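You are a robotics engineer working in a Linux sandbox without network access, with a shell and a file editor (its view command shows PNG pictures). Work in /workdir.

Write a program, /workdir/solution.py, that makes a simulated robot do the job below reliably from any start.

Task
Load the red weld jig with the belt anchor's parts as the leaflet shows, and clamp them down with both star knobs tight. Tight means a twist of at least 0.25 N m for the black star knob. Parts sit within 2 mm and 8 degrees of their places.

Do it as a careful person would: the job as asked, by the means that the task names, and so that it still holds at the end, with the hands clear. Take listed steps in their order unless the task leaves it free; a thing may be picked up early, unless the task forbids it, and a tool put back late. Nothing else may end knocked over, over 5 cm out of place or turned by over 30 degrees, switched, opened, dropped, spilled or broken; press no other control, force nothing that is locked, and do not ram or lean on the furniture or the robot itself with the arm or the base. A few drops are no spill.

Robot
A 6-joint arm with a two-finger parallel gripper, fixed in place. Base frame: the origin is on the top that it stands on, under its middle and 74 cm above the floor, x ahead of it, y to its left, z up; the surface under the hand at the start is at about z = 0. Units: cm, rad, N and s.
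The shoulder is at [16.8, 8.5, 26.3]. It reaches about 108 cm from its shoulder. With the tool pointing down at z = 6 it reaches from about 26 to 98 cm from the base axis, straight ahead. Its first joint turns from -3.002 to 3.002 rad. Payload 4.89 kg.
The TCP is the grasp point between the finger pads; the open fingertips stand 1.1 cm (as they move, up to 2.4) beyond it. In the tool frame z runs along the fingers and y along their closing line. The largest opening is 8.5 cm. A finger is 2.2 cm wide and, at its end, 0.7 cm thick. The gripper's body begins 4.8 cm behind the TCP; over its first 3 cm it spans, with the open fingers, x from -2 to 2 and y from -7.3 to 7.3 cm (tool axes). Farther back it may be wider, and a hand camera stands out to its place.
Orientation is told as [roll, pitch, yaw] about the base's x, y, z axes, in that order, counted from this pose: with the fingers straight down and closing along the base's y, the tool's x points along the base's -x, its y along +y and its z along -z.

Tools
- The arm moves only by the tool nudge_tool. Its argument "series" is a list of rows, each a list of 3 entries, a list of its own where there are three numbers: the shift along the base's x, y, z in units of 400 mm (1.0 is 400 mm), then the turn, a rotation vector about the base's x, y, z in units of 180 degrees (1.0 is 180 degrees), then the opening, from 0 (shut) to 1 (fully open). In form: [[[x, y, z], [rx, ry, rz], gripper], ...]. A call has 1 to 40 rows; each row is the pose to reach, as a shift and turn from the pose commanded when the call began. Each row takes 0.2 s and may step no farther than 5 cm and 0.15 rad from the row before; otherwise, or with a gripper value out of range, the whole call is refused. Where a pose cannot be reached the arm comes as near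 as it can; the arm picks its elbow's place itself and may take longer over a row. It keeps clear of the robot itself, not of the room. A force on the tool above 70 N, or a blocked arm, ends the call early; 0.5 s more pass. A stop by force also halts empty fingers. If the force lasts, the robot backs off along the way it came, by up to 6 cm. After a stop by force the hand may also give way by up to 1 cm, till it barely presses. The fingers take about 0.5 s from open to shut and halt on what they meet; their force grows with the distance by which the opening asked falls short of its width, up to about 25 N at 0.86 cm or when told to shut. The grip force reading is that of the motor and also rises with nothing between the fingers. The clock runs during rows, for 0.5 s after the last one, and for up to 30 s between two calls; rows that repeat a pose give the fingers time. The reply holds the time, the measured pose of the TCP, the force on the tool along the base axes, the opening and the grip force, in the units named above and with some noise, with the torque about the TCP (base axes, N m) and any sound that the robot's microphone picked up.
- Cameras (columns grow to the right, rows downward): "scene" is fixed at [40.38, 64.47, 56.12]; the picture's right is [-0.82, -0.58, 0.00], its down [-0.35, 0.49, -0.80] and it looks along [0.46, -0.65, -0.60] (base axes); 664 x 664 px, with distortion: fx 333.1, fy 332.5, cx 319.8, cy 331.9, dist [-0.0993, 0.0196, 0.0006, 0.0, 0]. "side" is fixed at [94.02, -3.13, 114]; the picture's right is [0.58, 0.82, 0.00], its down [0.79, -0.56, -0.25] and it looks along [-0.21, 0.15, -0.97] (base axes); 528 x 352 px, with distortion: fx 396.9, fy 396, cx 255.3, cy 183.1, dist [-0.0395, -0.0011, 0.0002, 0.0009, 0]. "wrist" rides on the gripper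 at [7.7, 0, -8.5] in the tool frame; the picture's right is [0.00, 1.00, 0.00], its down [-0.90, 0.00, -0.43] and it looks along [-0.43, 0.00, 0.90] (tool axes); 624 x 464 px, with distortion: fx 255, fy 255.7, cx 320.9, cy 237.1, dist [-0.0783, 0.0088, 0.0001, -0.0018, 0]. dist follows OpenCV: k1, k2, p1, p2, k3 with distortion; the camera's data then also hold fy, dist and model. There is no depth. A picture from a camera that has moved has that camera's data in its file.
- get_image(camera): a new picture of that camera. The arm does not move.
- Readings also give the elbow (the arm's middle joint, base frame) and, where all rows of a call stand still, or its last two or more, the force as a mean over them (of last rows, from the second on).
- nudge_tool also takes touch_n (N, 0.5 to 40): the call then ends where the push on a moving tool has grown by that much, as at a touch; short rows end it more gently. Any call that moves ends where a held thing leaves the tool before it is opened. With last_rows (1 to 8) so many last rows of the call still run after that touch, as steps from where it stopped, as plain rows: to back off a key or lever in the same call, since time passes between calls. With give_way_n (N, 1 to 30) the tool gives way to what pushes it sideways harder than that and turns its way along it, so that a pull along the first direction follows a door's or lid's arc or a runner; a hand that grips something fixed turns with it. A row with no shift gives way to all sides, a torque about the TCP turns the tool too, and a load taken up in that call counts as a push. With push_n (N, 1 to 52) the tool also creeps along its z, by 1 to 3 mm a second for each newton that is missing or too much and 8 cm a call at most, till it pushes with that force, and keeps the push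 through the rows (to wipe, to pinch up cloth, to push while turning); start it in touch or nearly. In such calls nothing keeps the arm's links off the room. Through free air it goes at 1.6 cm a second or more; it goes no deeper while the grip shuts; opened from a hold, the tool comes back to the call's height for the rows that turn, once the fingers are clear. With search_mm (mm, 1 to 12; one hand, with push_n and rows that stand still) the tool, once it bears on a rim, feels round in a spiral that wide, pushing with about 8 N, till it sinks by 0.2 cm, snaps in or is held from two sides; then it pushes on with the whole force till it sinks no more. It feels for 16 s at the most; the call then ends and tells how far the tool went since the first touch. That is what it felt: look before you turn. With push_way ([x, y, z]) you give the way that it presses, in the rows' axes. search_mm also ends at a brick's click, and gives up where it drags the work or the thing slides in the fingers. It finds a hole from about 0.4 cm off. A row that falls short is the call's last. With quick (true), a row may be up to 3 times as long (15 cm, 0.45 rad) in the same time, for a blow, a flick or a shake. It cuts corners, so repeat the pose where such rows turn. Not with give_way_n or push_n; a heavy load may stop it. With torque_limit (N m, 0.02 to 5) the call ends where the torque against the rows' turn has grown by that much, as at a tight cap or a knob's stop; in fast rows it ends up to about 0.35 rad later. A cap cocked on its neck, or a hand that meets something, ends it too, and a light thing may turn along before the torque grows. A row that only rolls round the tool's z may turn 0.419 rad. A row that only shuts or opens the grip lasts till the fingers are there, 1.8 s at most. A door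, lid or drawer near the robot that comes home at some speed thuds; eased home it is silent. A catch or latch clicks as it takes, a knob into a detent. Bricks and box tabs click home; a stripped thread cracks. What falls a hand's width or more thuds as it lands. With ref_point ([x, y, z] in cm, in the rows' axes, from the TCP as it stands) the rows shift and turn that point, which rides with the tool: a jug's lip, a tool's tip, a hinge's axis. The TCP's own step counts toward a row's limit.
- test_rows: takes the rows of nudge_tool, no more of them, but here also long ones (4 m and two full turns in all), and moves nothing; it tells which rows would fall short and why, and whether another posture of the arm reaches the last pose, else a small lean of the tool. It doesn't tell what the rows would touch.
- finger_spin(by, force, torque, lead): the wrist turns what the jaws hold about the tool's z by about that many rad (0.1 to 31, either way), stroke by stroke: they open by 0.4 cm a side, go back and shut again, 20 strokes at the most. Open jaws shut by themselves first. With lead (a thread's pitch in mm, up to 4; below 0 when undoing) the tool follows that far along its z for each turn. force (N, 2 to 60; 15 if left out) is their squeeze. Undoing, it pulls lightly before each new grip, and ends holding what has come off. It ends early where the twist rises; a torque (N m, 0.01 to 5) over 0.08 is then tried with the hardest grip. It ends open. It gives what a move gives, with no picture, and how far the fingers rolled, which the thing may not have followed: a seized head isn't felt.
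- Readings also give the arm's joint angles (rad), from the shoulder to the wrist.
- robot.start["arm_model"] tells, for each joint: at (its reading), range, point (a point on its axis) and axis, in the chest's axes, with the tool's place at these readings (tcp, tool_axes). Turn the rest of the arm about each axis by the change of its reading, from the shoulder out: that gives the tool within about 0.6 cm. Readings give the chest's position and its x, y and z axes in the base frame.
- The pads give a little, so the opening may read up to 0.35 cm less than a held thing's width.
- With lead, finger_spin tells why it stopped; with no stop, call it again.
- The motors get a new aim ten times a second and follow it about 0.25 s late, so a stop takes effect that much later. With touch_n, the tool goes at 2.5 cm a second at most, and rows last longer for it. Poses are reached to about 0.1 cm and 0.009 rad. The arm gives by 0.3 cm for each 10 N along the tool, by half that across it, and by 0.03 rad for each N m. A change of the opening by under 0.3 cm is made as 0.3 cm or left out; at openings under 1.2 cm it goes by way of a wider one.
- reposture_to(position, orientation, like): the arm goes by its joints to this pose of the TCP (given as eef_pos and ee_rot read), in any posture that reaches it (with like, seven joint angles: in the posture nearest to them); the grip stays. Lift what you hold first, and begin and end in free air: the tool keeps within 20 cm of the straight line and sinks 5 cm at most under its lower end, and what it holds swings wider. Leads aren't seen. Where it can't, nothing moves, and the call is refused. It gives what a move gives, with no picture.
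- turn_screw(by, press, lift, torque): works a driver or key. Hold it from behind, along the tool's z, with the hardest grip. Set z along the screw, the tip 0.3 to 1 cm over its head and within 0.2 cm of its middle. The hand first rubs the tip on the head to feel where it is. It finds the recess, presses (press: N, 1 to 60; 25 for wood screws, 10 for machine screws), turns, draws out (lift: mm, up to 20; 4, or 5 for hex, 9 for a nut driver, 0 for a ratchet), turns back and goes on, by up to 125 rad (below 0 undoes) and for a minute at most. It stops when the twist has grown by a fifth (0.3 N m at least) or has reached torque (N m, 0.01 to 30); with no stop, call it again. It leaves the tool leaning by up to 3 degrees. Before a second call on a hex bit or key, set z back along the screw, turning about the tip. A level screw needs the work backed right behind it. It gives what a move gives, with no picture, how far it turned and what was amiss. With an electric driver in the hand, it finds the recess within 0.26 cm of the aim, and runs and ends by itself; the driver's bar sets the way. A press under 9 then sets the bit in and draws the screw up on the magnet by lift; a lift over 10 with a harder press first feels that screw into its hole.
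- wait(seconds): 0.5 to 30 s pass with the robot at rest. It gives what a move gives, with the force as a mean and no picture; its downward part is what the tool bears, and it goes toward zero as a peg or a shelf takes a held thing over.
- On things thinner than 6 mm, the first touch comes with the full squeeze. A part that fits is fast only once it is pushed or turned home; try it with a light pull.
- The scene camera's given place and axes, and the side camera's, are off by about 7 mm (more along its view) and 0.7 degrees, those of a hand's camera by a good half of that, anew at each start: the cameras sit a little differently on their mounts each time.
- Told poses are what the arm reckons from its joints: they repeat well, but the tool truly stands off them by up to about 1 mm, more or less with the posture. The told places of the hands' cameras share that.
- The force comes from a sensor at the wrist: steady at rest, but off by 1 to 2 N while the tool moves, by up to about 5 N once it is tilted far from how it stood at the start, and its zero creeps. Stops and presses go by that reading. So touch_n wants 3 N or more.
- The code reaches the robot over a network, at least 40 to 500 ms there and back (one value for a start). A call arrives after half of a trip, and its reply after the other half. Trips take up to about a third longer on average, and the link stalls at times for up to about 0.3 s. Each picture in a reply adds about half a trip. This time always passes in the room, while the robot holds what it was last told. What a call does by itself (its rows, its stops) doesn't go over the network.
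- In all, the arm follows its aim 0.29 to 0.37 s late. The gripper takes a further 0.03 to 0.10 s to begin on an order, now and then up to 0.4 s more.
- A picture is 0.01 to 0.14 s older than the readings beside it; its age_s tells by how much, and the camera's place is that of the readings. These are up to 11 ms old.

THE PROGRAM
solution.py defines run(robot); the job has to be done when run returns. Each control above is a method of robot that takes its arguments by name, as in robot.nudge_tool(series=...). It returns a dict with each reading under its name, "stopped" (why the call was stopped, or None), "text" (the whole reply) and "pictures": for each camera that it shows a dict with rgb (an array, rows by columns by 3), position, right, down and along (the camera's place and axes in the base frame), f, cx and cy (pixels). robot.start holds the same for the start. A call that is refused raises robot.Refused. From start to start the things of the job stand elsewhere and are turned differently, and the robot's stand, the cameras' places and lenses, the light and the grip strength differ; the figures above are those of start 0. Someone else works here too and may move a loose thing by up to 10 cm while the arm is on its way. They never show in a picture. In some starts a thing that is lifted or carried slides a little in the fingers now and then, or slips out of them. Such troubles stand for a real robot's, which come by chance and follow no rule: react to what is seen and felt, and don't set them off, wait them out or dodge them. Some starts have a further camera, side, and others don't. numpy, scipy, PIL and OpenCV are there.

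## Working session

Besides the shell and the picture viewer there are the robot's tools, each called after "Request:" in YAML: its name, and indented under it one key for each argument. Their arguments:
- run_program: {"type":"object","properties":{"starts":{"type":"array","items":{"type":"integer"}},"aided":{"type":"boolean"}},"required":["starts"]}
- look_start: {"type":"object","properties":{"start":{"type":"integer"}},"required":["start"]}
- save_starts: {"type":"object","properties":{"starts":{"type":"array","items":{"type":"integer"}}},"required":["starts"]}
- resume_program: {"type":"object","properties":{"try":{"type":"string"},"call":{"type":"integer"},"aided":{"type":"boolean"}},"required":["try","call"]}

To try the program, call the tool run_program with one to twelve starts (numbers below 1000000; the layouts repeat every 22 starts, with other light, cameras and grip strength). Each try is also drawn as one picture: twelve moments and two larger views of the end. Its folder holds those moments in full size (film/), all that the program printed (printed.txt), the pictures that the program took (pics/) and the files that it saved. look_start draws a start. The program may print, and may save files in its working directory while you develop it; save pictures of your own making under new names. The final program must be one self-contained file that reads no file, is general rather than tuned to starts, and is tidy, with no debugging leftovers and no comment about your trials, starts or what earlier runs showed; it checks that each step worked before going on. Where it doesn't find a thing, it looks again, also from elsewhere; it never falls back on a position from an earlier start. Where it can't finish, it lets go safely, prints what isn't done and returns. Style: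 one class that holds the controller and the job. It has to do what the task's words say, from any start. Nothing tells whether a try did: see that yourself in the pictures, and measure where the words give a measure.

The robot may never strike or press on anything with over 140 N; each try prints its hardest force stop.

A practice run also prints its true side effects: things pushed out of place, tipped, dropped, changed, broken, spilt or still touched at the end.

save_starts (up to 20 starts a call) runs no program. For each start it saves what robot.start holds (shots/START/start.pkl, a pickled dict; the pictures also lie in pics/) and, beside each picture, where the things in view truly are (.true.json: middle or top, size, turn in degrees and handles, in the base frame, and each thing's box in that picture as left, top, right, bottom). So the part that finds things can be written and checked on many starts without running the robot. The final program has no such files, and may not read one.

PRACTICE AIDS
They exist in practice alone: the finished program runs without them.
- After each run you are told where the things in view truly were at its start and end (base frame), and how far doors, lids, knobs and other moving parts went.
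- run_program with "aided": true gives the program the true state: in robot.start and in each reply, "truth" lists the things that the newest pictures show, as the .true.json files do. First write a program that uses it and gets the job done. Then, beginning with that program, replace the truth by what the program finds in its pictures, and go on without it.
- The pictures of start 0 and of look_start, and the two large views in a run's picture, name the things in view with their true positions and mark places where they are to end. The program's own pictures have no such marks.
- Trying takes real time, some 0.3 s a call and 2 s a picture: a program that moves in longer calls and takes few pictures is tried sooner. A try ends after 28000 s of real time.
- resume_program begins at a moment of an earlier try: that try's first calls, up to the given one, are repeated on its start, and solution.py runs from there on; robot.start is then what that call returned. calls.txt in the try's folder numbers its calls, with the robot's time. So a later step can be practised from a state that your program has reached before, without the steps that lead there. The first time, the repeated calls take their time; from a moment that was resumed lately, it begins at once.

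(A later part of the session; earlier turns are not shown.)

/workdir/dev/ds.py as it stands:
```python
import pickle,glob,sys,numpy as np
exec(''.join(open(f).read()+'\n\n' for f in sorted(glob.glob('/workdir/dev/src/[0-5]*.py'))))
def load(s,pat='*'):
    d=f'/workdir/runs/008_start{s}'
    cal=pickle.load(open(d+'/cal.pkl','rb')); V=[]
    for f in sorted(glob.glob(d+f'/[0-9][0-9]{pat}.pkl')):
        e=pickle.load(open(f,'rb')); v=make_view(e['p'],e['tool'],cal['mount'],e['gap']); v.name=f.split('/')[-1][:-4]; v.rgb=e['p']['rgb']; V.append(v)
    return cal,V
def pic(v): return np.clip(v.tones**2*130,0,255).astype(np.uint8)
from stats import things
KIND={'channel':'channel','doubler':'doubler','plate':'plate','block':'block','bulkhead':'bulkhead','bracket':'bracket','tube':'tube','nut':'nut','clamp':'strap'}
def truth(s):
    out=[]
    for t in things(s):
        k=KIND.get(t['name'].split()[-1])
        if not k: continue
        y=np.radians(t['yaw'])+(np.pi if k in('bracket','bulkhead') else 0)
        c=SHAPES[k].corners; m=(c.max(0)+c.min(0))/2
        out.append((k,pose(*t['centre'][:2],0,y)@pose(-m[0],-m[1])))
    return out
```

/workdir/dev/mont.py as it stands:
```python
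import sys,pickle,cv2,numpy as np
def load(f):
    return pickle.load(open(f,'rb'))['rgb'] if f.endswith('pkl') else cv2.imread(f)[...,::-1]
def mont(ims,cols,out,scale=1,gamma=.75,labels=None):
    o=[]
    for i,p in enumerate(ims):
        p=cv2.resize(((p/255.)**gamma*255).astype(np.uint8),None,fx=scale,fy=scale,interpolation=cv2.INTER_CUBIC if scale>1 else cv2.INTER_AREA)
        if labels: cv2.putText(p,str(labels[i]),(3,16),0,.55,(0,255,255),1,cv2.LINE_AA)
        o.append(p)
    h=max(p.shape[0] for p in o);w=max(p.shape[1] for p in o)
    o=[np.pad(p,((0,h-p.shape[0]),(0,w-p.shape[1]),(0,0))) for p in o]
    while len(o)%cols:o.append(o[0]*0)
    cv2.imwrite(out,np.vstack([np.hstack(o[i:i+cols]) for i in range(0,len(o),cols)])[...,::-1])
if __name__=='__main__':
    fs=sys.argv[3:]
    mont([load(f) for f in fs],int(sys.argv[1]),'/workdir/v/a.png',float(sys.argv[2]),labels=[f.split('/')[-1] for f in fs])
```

```bash
cd /workdir/dev; python sm.py '036_*' | grep -v "spin\|find \[\|park$\|find 19 -> 19" | cut -c1-170; grep -c "rose to the torque" ../runs/036_*/log.txt | tr '\n' ' '; grep -l "LEANT\|SHORT" ../runs/036_*/log.txt
```

```text
== 036_start43 [354 t1196 r1361] END
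  49 1 block | lower True calls 2 left 0.07 aside [0.1 0.12]
  83 4 bracket | SETBACK Setback('things round the bracket have moved')
  141 6 bulkhead | lower True calls 4 left 0.08 aside [0.06 0.11]
  157 7 bulkhead | lower True calls 3 left 0.07 aside [-0.07 -0.15]
  188 9 tube | lower True calls 4 left 0.05 aside [0.1 0.15]
  233 12 nut | lower True calls 4 left -0.04 aside [0.12 0.13]
  min {'seen': 0.51, 'hold': 0.59, 'seat': 0.68}
== 036_start45 [349 t1098 r1303] END
  36 0 block | lower True calls 3 left 0.05 aside [-0.01 0.1 ]
  65 2 channel | lower True calls 2 left 0.08 aside [0.04 0.11]
  103 5 doubler | SLIP doubler in jig [-23.27 10.79 9.41]
  105 5 doubler | SETBACK Setback('the doubler slipped from the fingers')
  142 6 bulkhead | lower True calls 4 left 0.00 aside [-0.07 0.14]
  168 8 tube | hold tube sup 0.68 d [0.11 0.04 1. ] [-0. 0. -0.] gap 1.85
  257 14 plate | lower True calls 2 left 0.08 aside [0.01 0.12]
  294 16 strap | lower False calls 10 left 2.46 aside [0.24 0.05]
  min {'seen': 0.53, 'hold': 0.58, 'seat': 0.7}
== 036_start46 [108 t280 r352] END
  60 2 channel | hold channel sup 0.47 d [ 0.82 0.02 -0.01] [ 0.1 4.1 -0.1] gap 5.6
  62 2 channel | hold channel sup 0.48 d [-0.01 -0. 0. ] [ 0. 0.1 -0. ] gap 5.6
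  83 2 channel | lower False calls 20 left 5.92 aside [0.19 0.15]
  86 2 channel | hold channel sup 0.43 d [-0.01 -0. 0. ] [0. 0.1 0.1] gap 5.6
  107 2 channel | lower False calls 20 left 5.94 aside [0.15 0.1 ]
  108 2 channel | TROUBLE Trouble('there is no free spot on the bench')
  108 2 channel | TROUBLE Trouble('there is no free spot on the bench')
  min {'seen': 0.73, 'hold': 0.43, 'seat': 0.82}
== 036_start47 [339 t1048 r1189] END
  337 18 knob | seat knob [0.03 0.01 0.02] yaw 3.3 sup 0.78
  min {'seen': 0.54, 'hold': 0.65, 'seat': 0.73}
== 036_start48 [391 t1242 r1400] END
  134 5 doubler | hold doubler sup 0.76 d [-0.1 -0.04 0.67] [0. 0.4 0.1] gap 4.99
  263 13 nut | SLIP nut in jig [-26.3 2.44 11.41]
  265 13 nut | SETBACK Setback('the nut slipped from the fingers')
  min {'seen': 0.5, 'hold': 0.58, 'seat': 0.75}
== 036_start49 [379 t1175 r1432] END
  56 2 channel | SETBACK Setback('the fingers did not close on the channel')
  130 6 bulkhead | lower True calls 4 left 0.06 aside [0.05 0.12]
  161 7 bulkhead | lower True calls 2 left -0.02 aside [0.07 0. ]
  274 15 strap | lower True calls 2 left 0.02 aside [ 0.05 -0. ]
  279 16 strap | SETBACK Setback('things round the strap have moved')
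  331 17 knob | lower True calls 3 left 0.67 aside [-0.02 0.1 ]
  377 18 knob | seat knob [0. 0.01 0. ] yaw -3.4 sup 0.74
  min {'seen': 0.5, 'hold': 0.54, 'seat': 0.71}
== 036_start50 [372 t1187 r1353] END
  min {'seen': 0.61, 'hold': 0.63, 'seat': 0.68}
== 036_start51 [347 t1065 r1296] END
  63 2 channel | lower True calls 2 left 0.06 aside [ 0.09 -0.05]
  122 6 bulkhead | lower True calls 4 left 0.09 aside [0.03 0.09]
  337 18 knob | lower True calls 2 left 0.71 aside [ 0.06 -0.13]
  min {'seen': 0.52, 'hold': 0.57, 'seat': 0.69}
== 036_start52 [396 t1240 r1502] END
  42 1 block | ! SHORT by [-0.13 -0.13 0.57] F [-0.8, 0.0, 11.4] elbow: [9.2, -42.09, 30.8] joints allow a turn about the tool's z of: [2.269, -3.665] chest position: [-0
  46 1 block | ! SHORT by [-0.01 0.1 -0.81] F [-0.3, -0.1, 0.2] 1.85, 0.724] elbow: [10.1, -40.3, 39.29] joints allow a turn about the tool's z of: [2.269, -3.665] chest 
  46 1 block | SETBACK Setback('the fingers did not close on the block')
  152 7 bulkhead | SETBACK Setback('things round the bulkhead have moved')
  159 7 bulkhead | SLIP bulkhead in jig [39.67 1.1 11.71]
  161 7 bulkhead | SETBACK Setback('the bulkhead slipped from the fingers')
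  360 17 knob | lower True calls 6 left 0.66 aside [-0.12 0.03]
  368 17 knob | seat knob [-0.03 -0.08 0.02] yaw -3.9 sup 0.79
  386 18 knob | lower True calls 2 left 0.86 aside [-0.04 -0.02]
  min {'seen': 0.62, 'hold': 0.6, 'seat': 0.62}
== 036_start53 [385 t1158 r1382] END
  44 1 block | SLIP block in jig [-36.13 6.89 8.33]
  46 1 block | SETBACK Setback('the block slipped from the fingers')
  153 6 bulkhead | lower True calls 3 left 0.05 aside [ 0.02 -0.09]
  206 10 nut | SLIP nut in jig [-11.57 8.92 12.23]
  208 10 nut | SETBACK Setback('the nut slipped from the fingers')
  321 17 knob | SLIP knob in jig [-21.94 -14.03 12.31]
  323 17 knob | SETBACK Setback('the knob slipped from the fingers')
  375 18 knob | lower True calls 3 left 0.80 aside [-0.14 0.14]
  383 18 knob | seat knob [0.01 0.01 0.02] yaw 3.6 sup 0.76
  min {'seen': 0.65, 'hold': 0.62, 'seat': 0.74}
== 036_start57 [349 t1064 r1235] END
  137 6 bulkhead | lower True calls 4 left -0.02 aside [-0.01 0.15]
  170 7 bulkhead | lower True calls 3 left 0.04 aside [-0.02 -0.11]
  175 8 tube | seen tube ('0.40', ([ 0.03, -0.04]), (-0.2))
  189 9 tube | seen tube ('0.39', ([0.05, 0.01]), (-0.2))
  321 17 knob | seat knob [0.06 0.01 0.02] yaw 3.3 sup 0.77
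  339 18 knob | lower True calls 2 left 0.73 aside [0.07 0.04]
  min {'seen': 0.39, 'hold': 0.53, 'seat': 0.63}
== 036_start58 [338 t1044 r1219] END
  60 2 channel | SETBACK Setback('the fingers did not close on the channel')
  66 2 channel | seen channel ('0.34', ([ 0.02, -0.02]), (-0.3))
  66 2 channel | SETBACK Setback('the channel is not where it was')
  72 2 channel | seen channel ('0.32', ([ 0.05, -0.04]), (-0.2))
  72 2 channel | SETBACK Setback('the channel is not where it was')
  92 3 bracket | SETBACK Setback('things round the bracket have moved')
  104 3 bracket | lower True calls 2 left 0.03 aside [ 0.04 -0.07]
  110 4 bracket | SETBACK Setback('things round the bracket have moved')
  min {'seen': 0.32, 'hold': 0.55, 'seat': 0.62}
../runs/036_start43/log.txt:2 ../runs/036_start45/log.txt:2 ../runs/036_start46/log.txt:0 ../runs/036_start47/log.txt:2 ../runs/036_start48/log.txt:2 ../runs/036_start49/log.txt:2 ../runs/036_start50/log.txt:2 ../runs/036_start51/log.txt:2 ../runs/036_start52/log.txt:2 ../runs/036_start53/log.txt:2 ../runs/036_start57/log.txt:2 ../runs/036_start58/log.txt:2 ../runs/036_start52/log.txt
```

View /workdir/runs/036_start46/o062_hold.jpg

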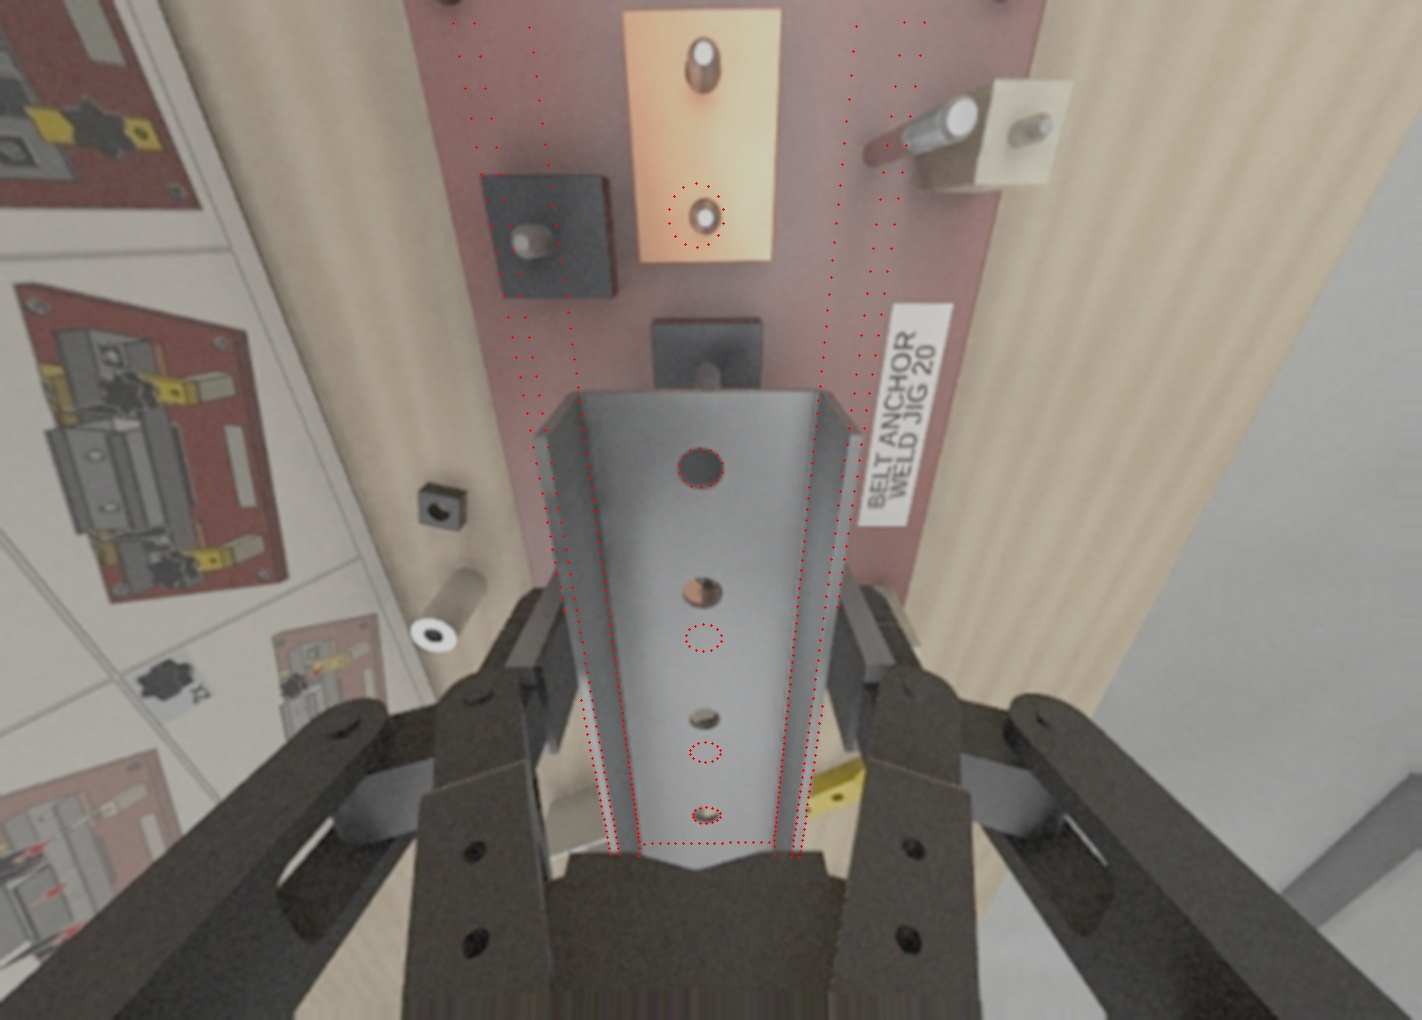

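```bash
cd /workdir/dev; cat src/40_vision.py
```

```text
# ----------------------------------------------------------------------------------------------
# Pictures
# ----------------------------------------------------------------------------------------------

def camera_pose(picture):
    frame = np.eye(4)
    axes = np.array([picture["right"], picture["down"], picture["along"]], float).T
    frame[:3, :3] = Rotation.from_matrix(axes).as_matrix()
    frame[:3, 3] = picture["position"]
    return frame


def make_view(picture, tool, mount, gap):
    """A hand-camera picture without its distortion, with the pixels that the hand leaves free."""
    rgb = np.asarray(picture["rgb"])
    size = (int(rgb.shape[1] * 1.14), int(rgb.shape[0] * 1.1))
    focal, centre = float(picture["f"]), np.array(size) / 2
    lens = np.array([[focal, 0, picture["cx"]], [0, picture.get("fy", focal), picture["cy"]], [0, 0, 1]])
    ideal = np.array([[focal, 0, centre[0]], [0, focal, centre[1]], [0, 0, 1]])
    u, v = cv2.initUndistortRectifyMap(lens, np.array(picture.get("dist", np.zeros(5)), float), None,
                                       ideal, size, cv2.CV_32FC1)
    image = cv2.remap(rgb, u, v, cv2.INTER_CUBIC, borderMode=cv2.BORDER_REPLICATE).astype(np.float32)
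    framed = (u > 2) & (v > 2) & (u < rgb.shape[1] - 3) & (v < rgb.shape[0] - 3)
    view = Record(tool=tool, camera=tool @ mount, focal=focal, centre=centre, framed=framed, gap=gap,
                  hand=hand_shape(round(max(gap, 0.0), 1)))
    fingers = outline(view, view.hand.solids[:-1], inv(mount))
    view.free = framed & (cv2.dilate(fingers, np.ones((15, 15), np.uint8)) == 0)
    level = np.median(image[view.free])
    view.tones = cv2.GaussianBlur(np.sqrt((image + 2) / (level + 2)), (0, 0), 0.6)
    red, green, blue = cv2.split(np.log(cv2.GaussianBlur(image, (0, 0), 0.9) + 6))
    view.colours = np.dstack([green, red - green, blue - green])
    return view


def project(view, points):
    """Pixels of points that are given in the camera's frame."""
    return points[..., :2] / np.maximum(points[..., 2:], 0.5) * view.focal + view.centre


def pixels(view, points):
    return project(view, apply(inv(view.camera), points))


def on_plane(view, uv, height):
    """Where the rays through these pixels meet the level plane at this height."""
    uv = np.asarray(uv, float)
    rays = np.concatenate([(uv - view.centre) / view.focal, np.ones_like(uv[..., :1])], -1)
    rays = rays @ view.camera[:3, :3].T
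    eye = view.camera[:3, 3]
    return eye + rays * (height - eye[2]) / np.minimum(rays[..., 2:], -1e-3)


def sample(image, uv):
    """The image's nearest values at these pixels, zero outside it."""
    u, v = np.rint(uv[..., 0]).astype(int), np.rint(uv[..., 1]).astype(int)
    inside = (u >= 0) & (v >= 0) & (u < image.shape[1]) & (v < image.shape[0])
    values = image[v * inside, u * inside]
    values[~inside] = 0
    return values


def fill(canvas, uv, value):
    hull = cv2.convexHull(np.rint(np.clip(uv, -60000, 60000) * 16).astype(np.int32))
    cv2.fillConvexPoly(canvas, hull, value, cv2.LINE_8, 4)


def outline(view, solids, relative):
    """The mask of solids whose pose in the camera's frame is given."""
    mask = np.zeros(view.framed.shape, np.uint8)
    for solid in solids:
        corners = apply(relative, solid.corners)
        ends = np.array([corners[list(edge[:2])] for edge in solid.edges])
        cut = ends[(ends[:, 0, 2] > 1) != (ends[:, 1, 2] > 1)]
        share = (1 - cut[:, :1, 2]) / (cut[:, 1:, 2] - cut[:, :1, 2])
        points = np.vstack([corners[corners[:, 2] > 1], cut[:, 0] + share * (cut[:, 1] - cut[:, 0])])
        if len(points) > 2:
            fill(mask, project(view, points), 1)
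    return mask


def visible_edges(view, body, relative, covers=()):
    """The body's edge samples that show in the view, and their weights (contours count most).

    relative is the body's pose in the camera's frame; covers are other things, as (shape, pose).
    """
    eye = inv(relative)[:3, 3]
    sight = eye - body.points
    one, two = (sight * body.one).sum(1) > 0, (sight * body.two).sum(1) > 0
    points = apply(relative, body.points)
    shown = ((one != two) | (one & two & body.sharp)) & (points[:, 2] > 3)
    index = np.nonzero(shown & sample(view.framed, project(view, points)))[0]
    place = view.camera @ relative
    blockers = [(body.planes, np.eye(4)), (view.hand.planes[:-1] - [0, 0, 0, 0.06], inv(view.tool) @ place)]
    blockers += [(cover.planes, inv(at) @ place) for cover, at in covers]
    for planes, frame in blockers:
        if len(index):
            index = index[~hidden(planes, apply(frame, body.lifted[index]), apply(frame, eye))]
    return index, np.where(one != two, 1.0, 0.6)[index]


def match_edges(view, body, relative, index, reach):
    """Seeks the picture's edge beside each sample: its pixel, normal, offset and strength."""
    uv = project(view, apply(relative, body.points[index]))
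    along = unit(project(view, apply(relative, body.points[index] + 0.05 * body.tangents[index])) - uv)
    normal = along[:, ::-1] * [-1, 1]
    steps = np.arange(-reach - 1, reach + 1.01, 0.5)
    line = uv[:, None] + steps[:, None] * normal[:, None]
    profile = sum(cv2.remap(view.tones, (line + k * along[:, None]).astype(np.float32), None,
                            cv2.INTER_LINEAR) for k in (-1, 0, 1)) / 3
    slope = norm(profile[:, 2:] - profile[:, :-2], axis=2)
    before, here, after = slope[:, :-2], slope[:, 1:-1], slope[:, 2:]
    steps = steps[2:-2]
    merit = ((here > before) & (here >= after)) * np.minimum(here, 0.25) * np.exp(-(steps / reach) ** 2)
    best = np.arange(len(index)), merit.argmax(1)
    curve = np.minimum(before[best] - 2 * here[best] + after[best], -1e-6)
    offset = steps[best[1]] + 0.25 * (before[best] - after[best]) / curve
    offset = np.where(merit[best] > 0, offset, reach)
    strength = np.minimum(here[best] / 0.06, 1) ** 2 * (merit[best] > 0)
    return uv + offset[:, None] * normal, normal, offset, strength


def fit_edges(views, body, relatives, spread, reaches, covers=()):
    """Fits a body's edges to the views.

    relatives(x) gives the body's pose in each view's camera frame, and x starts at zero with the
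    given spread. Returns x and the share of the visible edges that the pictures bear out.
    """
    x, prior = np.zeros(len(spread)), np.diag(2 / np.array(spread, float) ** 2)
    support = 0.0
    for turn, reach in enumerate(reaches):
        frames = relatives(x)
        nudged = [relatives(x + 1e-4 * axis) for axis in np.eye(len(x))]
        if turn % 3 == 0:
            shown = [visible_edges(view, body, frame, covers) for view, frame in zip(views, frames)]
        rows = []
        for k, (view, (index, weight)) in enumerate(zip(views, shown)):
            if len(index) > 5:
                found, normal, offset, strength = match_edges(view, body, frames[k], index, reach)
                misses = [((project(view, apply(each[k], body.points[index])) - found) * normal).sum(1)
                          for each in nudged]
                rows.append(np.column_stack([offset, strength, weight, (misses + offset).T / 1e-4]))
        if not rows:
            return x, 0.0
        rows = np.vstack(rows)
        (offset, strength, weight), slopes = rows[:, :3].T, rows[:, 3:]
        step = np.zeros(len(x))
        for scale in (0.8, 0.5, 0.35, 0.35):
            trust = strength * weight / (1 + ((slopes @ step - offset) / (scale * reach)) ** 2) ** 2
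            step = np.linalg.solve(slopes.T @ (trust[:, None] * slopes) + prior,
                                   slopes.T @ (trust * offset) - prior @ x)
        x = x + step
        support = np.average(strength * np.exp(-((slopes @ step - offset) / 1.1) ** 2), weights=weight)
    return x, support


def fit_place(views, body, place, reaches=(4, 3, 2, 2, 1.5, 1.5), covers=(), spread=(1, 1, 0.3)):
    """Refines a body's place: x, y and yaw, or with a spread of six numbers in every way."""
    axes = np.eye(6)[[0, 1, 5] if len(spread) == 3 else slice(6)]
    pivot, cameras = apply(place, body.corners.mean(0)), [inv(view.camera) for view in views]

    def relatives(x):
        at = moved(place, x @ axes, pivot)
        return [camera @ at for camera in cameras]

    x, support = fit_edges(views, body, relatives, spread, reaches, covers)
    return moved(place, x @ axes, pivot), support


def wood_tint(view):
    """The bench top's two colour ratios: the commonest yellowish ones within the arm's reach."""
    rows, columns = np.nonzero(view.free[::3, ::3])
    places = on_plane(view, np.column_stack([columns, rows]) * 3, 0)
    tints = view.colours[rows * 3, columns * 3, 1:][norm(places[:, :2] - SHOULDER[:2], axis=1) < 100]
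    warmth = tints[:, 0] - tints[:, 1]
    return np.median(tints[warmth > 0.8 * np.percentile(warmth, 85)], axis=0)


def find_jig(view, tint):
    """The jig's place from its red plate, or None."""
    redness = (view.colours[..., 1:] - tint).sum(2)
    red = ((redness > 0.22) & (view.colours[..., 2] - tint[1] > 0.08) & view.free).astype(np.uint8)
    red = cv2.morphologyEx(red, cv2.MORPH_OPEN, np.ones((3, 3), np.uint8))
    found = []
    for contour in cv2.findContours(red, cv2.RETR_EXTERNAL, cv2.CHAIN_APPROX_NONE)[0]:
        if len(contour) < 60:
            continue
        rim = on_plane(view, contour[:, 0], 1.3)[:, :2].astype(np.float32)
        middle, (a, b), angle = cv2.minAreaRect(rim)
        if abs(max(a, b) - 30) < 4 and abs(min(a, b) - 18.8) < 4:
            for turn in (0, np.pi):
                guess = pose(*middle, 0, np.radians(angle + 90 * (b > a)) + turn) @ pose(0, 0.6)
                found.append(fit_place([view], JIG, guess, (6, 5, 4, 3, 2, 2, 1.5), spread=(3, 3, 0.3)))
    place, support = max(found, key=lambda each: each[1], default=(None, 0))
    return place if support > 0.35 else None


def calibrate(views, mount, jig):
    """Fits the camera's place on the hand, together with the jig's, to views from all sides."""
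    def relatives(x):
        return [inv(view.tool @ mount @ twist(x[:6])) @ jig @ pose(x[6], x[7], 0, x[8]) for view in views]

    x, support = fit_edges(views, JIG, relatives, [0.4] * 3 + [0.01] * 3 + [2, 2, 0.1],
                           (12, 9, 7, 5, 4, 3, 2, 2, 1.5, 1.5))
    return mount @ twist(x[:6]), jig @ pose(x[6], x[7], 0, x[8]), support
```

```bash
cd /workdir/dev; cat src/45_detect.py; cat t3*.py 2>/dev/null | grep -n "fit_hold" | head -5; ls *.py | tr '\n' ' '
```

```text
LEAST_MERIT, SURE_MERIT, SURE_FALLEN, SURE_OUTLINE = 0.3, 0.35, 0.45, 0.65


def find_leaflet(view, near, tint):
    """The leaflet's place near a given one, from its pale margin against the wood, or None."""
    slope = [(0.5 * t, 0.87 * t) for t in np.linspace(1, 28, 10)]
    along = np.linspace(-20, 20, 15)
    on = [(x, 0.3, 0.5) for x in along] + [(s * 20.4, *at) for s in SIDES for at in slope]
    off = [(x, -1, 0) for x in along] + [(s * 22.4, *at) for s in SIDES for at in [(-1, 0), (0, 0), *slope]]
    guesses = [near @ pose(x, y, 0, yaw) for x in range(-16, 17) for y in np.arange(-9.8, 10, 0.7)
               for yaw in np.arange(-0.35, 0.36, 0.035)]
    points = np.array([apply(guess, on + off) for guess in guesses], np.float32)
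    level, red, blue = cv2.split(view.colours - np.float32([np.median(view.colours[view.free, 0]), *tint]))
    paper = np.where((blue - red > 0.15) & (red < 0) & (level > -0.4), 1, -1) * view.free
    votes = sample(paper, pixels(view, points))
    merit = votes[:, :len(on)].sum(1) - votes[:, len(on):].sum(1)
    place, support = fit_place([view], LEAFLET, guesses[merit.argmax()], (8, 6, 4, 3, 2, 2), spread=(2, 2, 0.1))
    return place if support > 0.25 else None


def ramp(values, low, high):
    return np.clip((values - low) / (high - low), 0, 1)


def silhouette(view, body, place):
    return outline(view, body.solids, inv(view.camera) @ place) > 0


def grown(mask, width):
    return cv2.dilate(mask.astype(np.uint8), np.ones((2 * width + 1,) * 2, np.uint8)) > 0


def read_bench(view, tint, jig, fixtures):
    """Notes where the view shows the bench top, and how much each pixel there looks like a part."""
    view.fixtures = fixtures
    covered = outline(view, [BENCH], inv(view.camera) @ jig) == 0
    for body, place in fixtures:
        covered |= silhouette(view, body, place)
    covered = covered.astype(np.uint8)
    centres, radii = arm_spheres(joints_for(view.tool, False))
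    for centre, radius in zip(apply(inv(view.camera), centres), radii):
        if centre[2] > radius + 4:
            ball = centre + 1.15 * radius * unit(rod(0, 0, 1, -0.6, 0.6).corners)
            fill(covered, project(view, ball), 1)
    view.bench = view.free & ~grown(covered, 2)
    level, red, blue = cv2.split(view.colours - np.float32([0, *tint]))
    wooden = view.bench & (abs(red) < 0.07) & (abs(blue) < 0.09)
    for _ in range(3):
        sums = cv2.resize(np.dstack([level * wooden, wooden]), None, fx=1 / 4, fy=1 / 4, interpolation=cv2.INTER_AREA)
        sums = cv2.GaussianBlur(sums, (0, 0), 3) + 0.02 * cv2.GaussianBlur(sums, (0, 0), 12) + 1e-9
        shade = level - cv2.resize(sums[..., 0] / sums[..., 1], level.shape[::-1])
        wooden &= shade > -0.17
    copper = ramp(red, 0.07, 0.2) * ramp(blue + 1.8 * red, -0.15, 0.05)
    yellow = ramp(-blue, 0.12, 0.35) * (1 - copper) * ramp(shade, -1.9, -1.3)
    plain = (1 - copper) * (1 - yellow)
    neutral = ramp(blue - red, 0.08, 0.28)
    glare = 0.8 * ramp(shade, 0.14, 0.3)
    view.looks = {
        "copper": np.maximum(copper, glare * (1 - yellow) * (1 - neutral)),
        "yellow": np.maximum(yellow, glare * (1 - copper) * (1 - neutral) * ramp(-blue, 0, 0.1)),
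        "ring": plain * np.maximum(neutral, ramp(-shade, 0.5, 0.9)) * cv2.dilate(neutral * ramp(shade, -1.2, -0.7), np.ones((9, 9))),
        "steel": plain * np.maximum(neutral, 0.7 * ramp(-shade, 0.1, 0.45)) * ramp(shade, -2.2, -1.0),
        "black": plain * np.maximum(neutral * ramp(-shade, 0.1, 0.5), ramp(-shade, 0.35, 0.9))}


def coloured(kind, place):
    """The part's colour and the shape that shows it: a standing tube's side only mirrors the bench."""
    if kind == "tube" and place[2, 2] > 0.9:
        return Record(colour="ring", body=TUBE_TOP)
    return Record(colour=COLOURS[kind], body=SHAPES[kind])


def best_overlays(view, kind, rest, evidence, blob):
    """Slides the part's outline over a blob at each yaw: the best few as (gain, place)."""
    body = coloured(kind, rest).body
    corners = apply(rest, body.corners)
    height = corners[:, 2].mean()
    period = 2 * np.pi / (REPEATS[kind] if rest[2, 2] > 0.9 else 1)
    count = int(period * min(norm(corners[:, :2], axis=1).max(), 7) / 0.65) or 1
    rows, columns = np.nonzero(blob)
    anchor = on_plane(view, [columns.mean(), rows.mean()], height)
    found = []
    for yaw in np.arange(count) * period / count:
        place = pose(*anchor[:2], 0, yaw) @ rest
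        outlines = [pixels(view, apply(place, solid.corners)) for solid in body.solids]
        corner = np.floor(np.vstack(outlines).min(0))
        size = (np.vstack(outlines).max(0) - corner + 2).astype(int)
        if size.max() > 600:
            continue
        template = np.zeros(size[::-1], np.float32)
        for uv in outlines:
            fill(template, uv - corner, 1)
        if template.sum() > 4 * len(rows):
            continue
        low = np.array([columns.min(), rows.min()]) - size * 2 // 3
        span = np.array([np.ptp(columns), np.ptp(rows)]) + size * 4 // 3 + 2
        window = cv2.warpAffine(evidence, np.float32([[1, 0, -low[0]], [0, 1, -low[1]]]), span)
        _, gain, _, at = cv2.minMaxLoc(cv2.matchTemplate(window, template, cv2.TM_CCORR))
        middle = on_plane(view, pixels(view, anchor) + low + at - corner, height)
        found.append((gain, pose(*middle[:2], 0, yaw) @ rest))
    peaks = [each for k, each in enumerate(found) if each[0] >= max(found[k - 1][0], found[(k + 1) % len(found)][0])]
    return sorted(peaks, key=lambda each: -each[0])[:4]


def propose(view, kinds, taken, toppled):
    """Rough (kind, place) guesses for the blobs that no known part accounts for."""
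    tries = [(kind, rest) for kind in kinds
             for rest in [np.eye(4), *[lying(kind, down) for down, _ in TOPPLES[kind] if toppled]]]
    guesses = []
    for colour in sorted({coloured(*each).colour for each in tries}):
        evidence = np.float32((2 * view.looks[colour] - 1) * (view.bench & ~taken))
        for _ in range(3):
            solid = cv2.morphologyEx(np.uint8(evidence > 0.1), cv2.MORPH_OPEN, np.ones((3, 3), np.uint8))
            count, labels, stats, middles = cv2.connectedComponentsWithStats(solid)
            for label in range(1, count):
                per_cm = view.focal / apply(inv(view.camera), on_plane(view, middles[label], 1))[2]
                if per_cm < 3.5 or stats[label, cv2.CC_STAT_AREA] < 1.3 * per_cm ** 2:
                    continue
                found = [(gain, kind, place) for kind, rest in tries if coloured(kind, rest).colour == colour
                         for gain, place in best_overlays(view, kind, rest, evidence, labels == label)]
                if not found:
                    evidence[labels == label] = 0
                    continue
                most, kind, place = max(found, key=lambda each: each[0])
                guesses += [each[1:] for each in found if each[0] >= 0.75 * most]
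                evidence[grown(silhouette(view, SHAPES[kind], place), 2)] = 0
    return guesses


def in_sight(view, body, place, taken):
    """The share of the body's edges that the view shows against the bare bench."""
    points = apply(inv(view.camera) @ place, body.points)
    return np.mean(sample(view.bench & ~taken, project(view, points)) & (points[:, 2] > 3))


def likeness(view, kind, place, taken):
    """How well the part's outline fits a blob of its colour, from 0 to 1."""
    mask = silhouette(view, SHAPES[kind], place)
    width = int(0.5 * view.focal / norm(place[:3, 3] - view.camera[:3, 3]))
    inside = silhouette(view, coloured(kind, place).body, place) & view.bench & ~taken
    around = grown(mask, width + 2) & ~grown(mask, 1) & view.bench & ~taken
    looks = view.looks[coloured(kind, place).colour]
    return looks[inside].sum() / (inside.sum() + 3) - looks[around].sum() / (around.sum() + 3)


def covered_by(view, parts):
    mask = np.zeros(view.free.shape, bool)
    for part in parts:
        mask |= silhouette(view, SHAPES[part.kind], part.place)
    return grown(mask, 2)


def same_place(kind, one, other, slack=0.7):
    """Whether two poses put the part's body and its holes in the same place, the same way up."""
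    body = SHAPES[kind]
    marks = np.vstack([body.corners, body.points[body.rims]])
    return abs(one[2, 2] - other[2, 2]) < 0.5 and cdist(apply(one, marks), apply(other, marks)).min(1).max() < slack


def overlap(one, other):
    """Whether two parts would share the same room."""
    return norm((one.place - other.place)[:2, 3]) < 1.5 or any(
        distance(SHAPES[a.kind].planes, apply(inv(a.place) @ b.place, SHAPES[b.kind].points)).min() < -0.1
        for a, b in ((one, other), (other, one)))


def hole_evidence(views, body, place):
    """Above zero where the views show the body's holes in their places, below where they show none."""
    votes = []
    for view in views:
        relative = inv(view.camera) @ place
        index = visible_edges(view, body, relative)[0]
        if body.rims[index].any():
            _, _, offset, strength = match_edges(view, body, relative, index[body.rims[index]], 2)
            votes += list(strength * np.exp(-(offset / 1.1) ** 2) - 0.35)
    return sum(votes) / (len(votes) + 8)


def examine(views, taken, kind, place):
    """Fits a guess to the views that show it: the part with its merit, or None if none shows it."""
    body = SHAPES[kind]
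    shares = np.array([in_sight(view, body, place, mask) for view, mask in zip(views, taken)])
    if shares.max() < 0.45:
        return None
    seeing = [(view, mask) for view, mask, share in zip(views, taken, shares) if share > 0.3]

    def match(at):
        return np.average([likeness(view, kind, at, mask) for view, mask in seeing], weights=shares[shares > 0.3])

    if match(place) < 0.2:
        return Record(kind=kind, place=place, merit=0.0)
    covers = views[0].fixtures
    place, support = fit_place([view for view, _ in seeing], body, place, covers=covers)
    if len(seeing) > 1:
        support = np.mean([fit_place([view], body, place, (2, 1.5), covers, (0.1, 0.1, 0.02))[1]
                           for view, _ in seeing])
    merit = support * match(place)
    holes = hole_evidence([view for view, _ in seeing], body, place)
    return Record(kind=kind, place=place, merit=merit, rank=merit * shares.sum() ** 0.15 * (1 + 0.4 * holes))


def find_parts(views, wanted, known, toppled):
    """Seeks parts of the wanted kinds (a list with repeats) beside the known ones; if toppled, in any way up."""
    taken = [covered_by(view, known) for view in views]
    guesses = []
    for view, mask in zip(views, taken):
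        for kind, place in propose(view, sorted(set(wanted)), mask, toppled):
            if not any(kind == other and same_place(kind, place, at) for other, at in guesses):
                guesses.append((kind, place))
    candidates = [examine(views, taken, *guess) for guess in guesses]
    candidates = [part for part in candidates if part and part.merit > LEAST_MERIT]
    wanted, found = list(wanted), []
    for part in sorted(candidates, key=lambda part: -part.rank):
        if part.kind in wanted and not any(overlap(part, other) for other in found + known):
            wanted.remove(part.kind)
            found.append(part)
    return found


def is_gone(view, part, others):
    """Whether the view shows the part's place without the part."""
    taken = covered_by(view, others)
    return (in_sight(view, SHAPES[part.kind], part.place, taken) > 0.7
            and norm((view.camera - part.place)[:3, 3]) < 45 and likeness(view, part.kind, part.place, taken) < 0.25)


def fit_hold(view, mount, grip):
    """The held part's pose in the tool's frame, and how well the view bears it out."""
    pivot = np.array([0, 0, fingertip(grip.width) - 0.6])

    def best_fit(hold, slides, reaches, spread):
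        fits = []
        for start in (moved(hold, slide, pivot) for slide in slides):
            x, support = fit_edges([view], SHAPES[grip.kind], lambda x: [inv(mount) @ moved(start, x, pivot)], spread, reaches)
            fits.append((moved(start, x, pivot), support))
        return max(fits, key=lambda each: each[1])

    kept = best_fit(grip.hold, [(0, y, 0, 0, 0, 0) for y in (0, -0.15, 0.15)], (4, 3, 2, 2, 1.5),
                    (0.1, 0.1, 0.025, 0.003, 0.004, 0.005))
    slides = [*product((-0.35, 0, 0.35), (0, 0.4), (-0.15, 0, 0.15))]
    if kept[1] < 0.6:
        slides += product((-0.8, 0, 0.8), (0, 0.8), (-0.4, -0.2, 0, 0.2, 0.4))
    slid = best_fit(grip.hold, [(x, 0, z, 0, pitch, 0) for x, z, pitch in slides], (6, 4, 3, 2, 2, 1.5),
                    (0.3, 0.15, 0.3, 0.005, 0.1, 0.02))
    return slid if slid[1] > kept[1] + 0.15 else kept


def fit_seat(view, kind, place, covers):
    """How far (x, y, z, yaw) a loaded part stands off its place, and how well the view bears that out."""
    def fit(start):
        return fit_edges([view], SHAPES[kind], lambda x: [inv(view.camera) @ pose(*x[:3]) @ start @ pose(yaw=x[3])],
                         (0.1, 0.1, 0.1, 0.05), (4, 3, 2, 2, 1.5), covers)

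    yaws = np.arange(6) * np.pi / 18 if kind == "knob" else [0]
    return max((fit(place @ pose(yaw=yaw)) for yaw in yaws), key=lambda each: each[1])
ba.py base.py col.py collect.py crop.py d7.py det.py det2.py det3.py draw.py ds.py fake.py fall.py fish.py fitdims.py fitjig.py fitknob.py fitparts.py leaf.py leaf2.py leaf3.py mont.py mos.py plan0.py plan1.py plan2.py probe_drop.py probe_tail.py recal.py res.py rp.py slab.py sm.py stats.py t1.py t10.py t11.py t12.py t13.py t14.py t15.py t16.py t17.py t18.py t19.py t2.py t20.py t21.py t22.py t23.py t24.py t25.py t26.py t27.py t28.py t29.py t3.py t30.py t31.py t32.py t4.py t40.py t41.py t42.py t43.py t44.py t5.py t6.py t7.py t8.py t9.py top1.py util.py 
```

```bash
cd /workdir/dev; cat rp.py; grep -n "LOAD 2" -A26 ../runs/036_start58/log.txt | cut -c1-200; grep -n "LOAD 1 " -A14 ../runs/036_start52/log.txt | cut -c1-420
```

```text
from ds import *
import json,os
from mont import mont
class U(pickle.Unpickler):
    def find_class(s,m,n): return super().find_class(m,n)
class Run:
    def __init__(s,name):
        s.d=glob.glob(f'/workdir/runs/{name}')[0]; s.calls=[int(os.path.basename(f)[1:-4]) for f in sorted(glob.glob(s.d+'/v[0-9]*.pkl'))]
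        s.pics=sorted(f for f in glob.glob(s.d+'/pics/*_wrist.png') if '/000_' not in f)
        s.states={int(f.split('_c')[-1][:-4]):f for f in glob.glob(s.d+'/st*.pkl')}
    def state(s,call): return Record(**pickle.load(open(s.states[max([c for c in s.states if c<=call] or [min(s.states)])],'rb')))
    def view(s,call,bench=True):
        e=pickle.load(open(s.d+'/v%03d.pkl'%call,'rb')); st=s.state(call)
        if 'p' in e: p=e['p']
        else:
            f=s.pics[len(s.pics)-len(s.calls)+s.calls.index(call)]; p=json.load(open(f[:-4]+'.json')); p['rgb']=cv2.imread(f)[...,::-1].copy()
        v=make_view(p,e['tool'],st.mount,e['gap']); v.e=e
        if bench: read_bench(v,st.tint,st.jig,[(JIG,st.jig),(EASEL,st.leaflet),(STAND,np.eye(4))])
        return v
def over(v,items,centre=None,half=70,scale=3):
    im=cv2.resize(np.clip(v.tones*150,0,255).astype(np.uint8),None,fx=scale,fy=scale,interpolation=cv2.INTER_CUBIC)
    for k,pl in items:
        rel=inv(v.camera)@pl; b=SHAPES[k] if isinstance(k,str) else k
        for q in project(v,apply(rel,b.points[visible_edges(v,b,rel)[0]])): cv2.circle(im,tuple(np.rint((q+.5)*scale-.5).astype(int)),1,(255,0,0),-1)
    if centre is None: return im
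    c=(pixels(v,np.array(centre,float))*scale).astype(int); h=half*scale; im=cv2.copyMakeBorder(im,h,h,h,h,0); c=np.clip(c,0,np.array(im.shape[1::-1])-2*h)
    return im[c[1]:c[1]+2*h,c[0]:c[0]+2*h]
def show(ims,cols=4,scale=1): mont(ims,cols,'/workdir/v/a.png',scale,gamma=1)
def desc(p): return '%s %s yaw %.0f down %s m%.2f'%(p.kind,p.place[:2,3].round(1),57.3*yaw_of(p.place),(-p.place[2,:3]).round(1),p.merit)
26:[51 t112 r173] LOAD 2 channel
27-[51 t112 r173]  pick channel [64.55  2.43] lean 0 w 5.6 skew 0.0 gap 7.4 cost 0.0 lee 22.0 direct
28-[53 t115 r178]   seen channel ('0.60', array([ 0.03, -0.05]), np.float64(-0.0))
29-[55 t117 r182]   guarded end F [-0.7, 0.2, 0.3] gap 7.48
30-[57 t123 r187]   reopen from gap 0.24
31-[60 t126 r192]  SETBACK Setback('the fingers did not close on the channel')
32-[64 t132 r202]   find ['channel', 'tube'] -> [('tube', [58.5, -3.3], 0.52), ('channel', [72.5, 5.4], 0.46)]
33-[64 t132 r202]  pick channel [72.47  5.44] lean 0 w 5.6 skew 0.0 gap 7.4 cost 0.0 lee 21.8 direct
34-[66 t138 r208]   seen channel ('0.34', array([ 0.02, -0.02]), np.float64(-0.3))
35-[66 t138 r208]  SETBACK Setback('the channel is not where it was')
36-[70 t144 r219]   find ['channel'] -> [('channel', [72.4, 5.5], 0.44)]
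37-[70 t144 r219]  pick channel [72.44  5.46] lean 9 w 5.6 skew 0.0 gap 7.4 cost 0.7 lee 21.8 direct
38-[72 t152 r226]   seen channel ('0.32', array([ 0.05, -0.04]), np.float64(-0.2))
39-[72 t152 r226]  SETBACK Setback('the channel is not where it was')
40-[76 t158 r237]   find ['channel'] -> [('channel', [72.4, 5.4], 0.46)]
41-[76 t158 r237]  pick channel [72.43  5.41] lean 9 w 5.6 skew 0.0 gap 7.4 cost 0.7 lee 21.7 direct
42-[78 t165 r244]   seen channel ('0.61', array([ 0.04, -0.12]), np.float64(0.4))
43-[80 t167 r247]   guarded end F [-0.6, 0.3, 0.1] gap 7.45
44-[83 t175 r253]  picked gap 5.59 F [-0.3, 0.4, -5.2]
45-[85 t179 r260]   hold channel sup 0.66 d [ 0.01 -0.08 -0.02] [ 0.  -0.  -0.1] gap 5.59
46-[85 t179 r260]   jig [ 0.03 -0.02 -0.02] [0. 0. 0.]
47-[87 t181 r269]   guarded end F [-1.8, 0.5, 0.4] gap 5.59
48-[87 t188 r269]   lower True calls 1 left 0.07 aside [-0.02  0.07]
49-[87 t188 r269]   let go at [-0.    0.04  3.05] [  0.2   0.3 179.8] F [-1.8, 0.5, 0.4] gap 6.8
50-[90 t192 r275]   jig [ 0.01 -0.01 -0.01] [0. 0. 0.]
51-[90 t192 r275]   seat channel [-0.03 -0.01  0.1 ] yaw -0.3 sup 0.77
52-[90 t192 r275] LOAD 3 bracket
14:[37 t91 r138] LOAD 1 block
15-[37 t91 r138]  pick block [ 18.1  -97.04] lean 24 w 6.2 skew -0.2 gap 8.5 cost 3.6 lee 4.9 park
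16-[39 t95 r144]   seen block ('0.86', array([0.01, 0.03]), np.float64(0.2))
17-[41 t97 r148]   guarded end F [1.2, 2.6, 3.7] gap 8.55
18-[42 t102 r151]   ! SHORT by [-0.13 -0.13  0.57] F [-0.8, 0.0, 11.4] elbow: [9.2, -42.09, 30.8] joints allow a turn about the tool's z of: [2.269, -3.665] chest position: [-0.02, 0.01, 26.31] chest axes: [[1.0, 0.0, 0.0001], [0.0, 1.0, -0.0004], [-0.0001, 0.0004, 1.0]]
19-[43 t103 r152]   reopen from gap 0.0
20-[46 t107 r158]   ! SHORT by [-0.01  0.1  -0.81] F [-0.3, -0.1, 0.2] 1.85, 0.724] elbow: [10.1, -40.3, 39.29] joints allow a turn about the tool's z of: [2.269, -3.665] chest position: [-0.02, -0.0, 26.31] chest axes: [[1.0, 0.0, 0.0], [0.0, 1.0, 0.0], [0.0, 0.0, 1.0]]
21-[46 t107 r158]  SETBACK Setback('the fingers did not close on the block')
22-[50 t113 r168]   find ['block', 'bulkhead'] -> [('block', [19.4, -102.2], 0.82), ('bulkhead', [26.7, -94.7], 0.5)]
23-[50 t113 r169]  pick block [  19.42 -102.2 ] lean 45 w 6.2 skew 0.0 gap 8.0 cost 6.1 lee 4.2 park
24-[52 t119 r176]   seen block ('0.87', array([0.04, 0.04]), np.float64(-0.1))
25-[54 t121 r180]   guarded end F [-0.1, -0.9, -0.5] gap 8.09
26-[57 t130 r188]  picked gap 6.19 F [0.8, -0.6, -4.0]
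27-[57 t130 r188]  park
28-[60 t139 r204]   ! nudge_tool eef_pos: [37.75, -25.63, 2.42] ft_force: [-0.3, 0.0, -2.3] ft_torque: [0.01, -0.1, -0.08] finger_gap: 6.19 finger_force: 43.8 stopped in row 15: TOUCH
```

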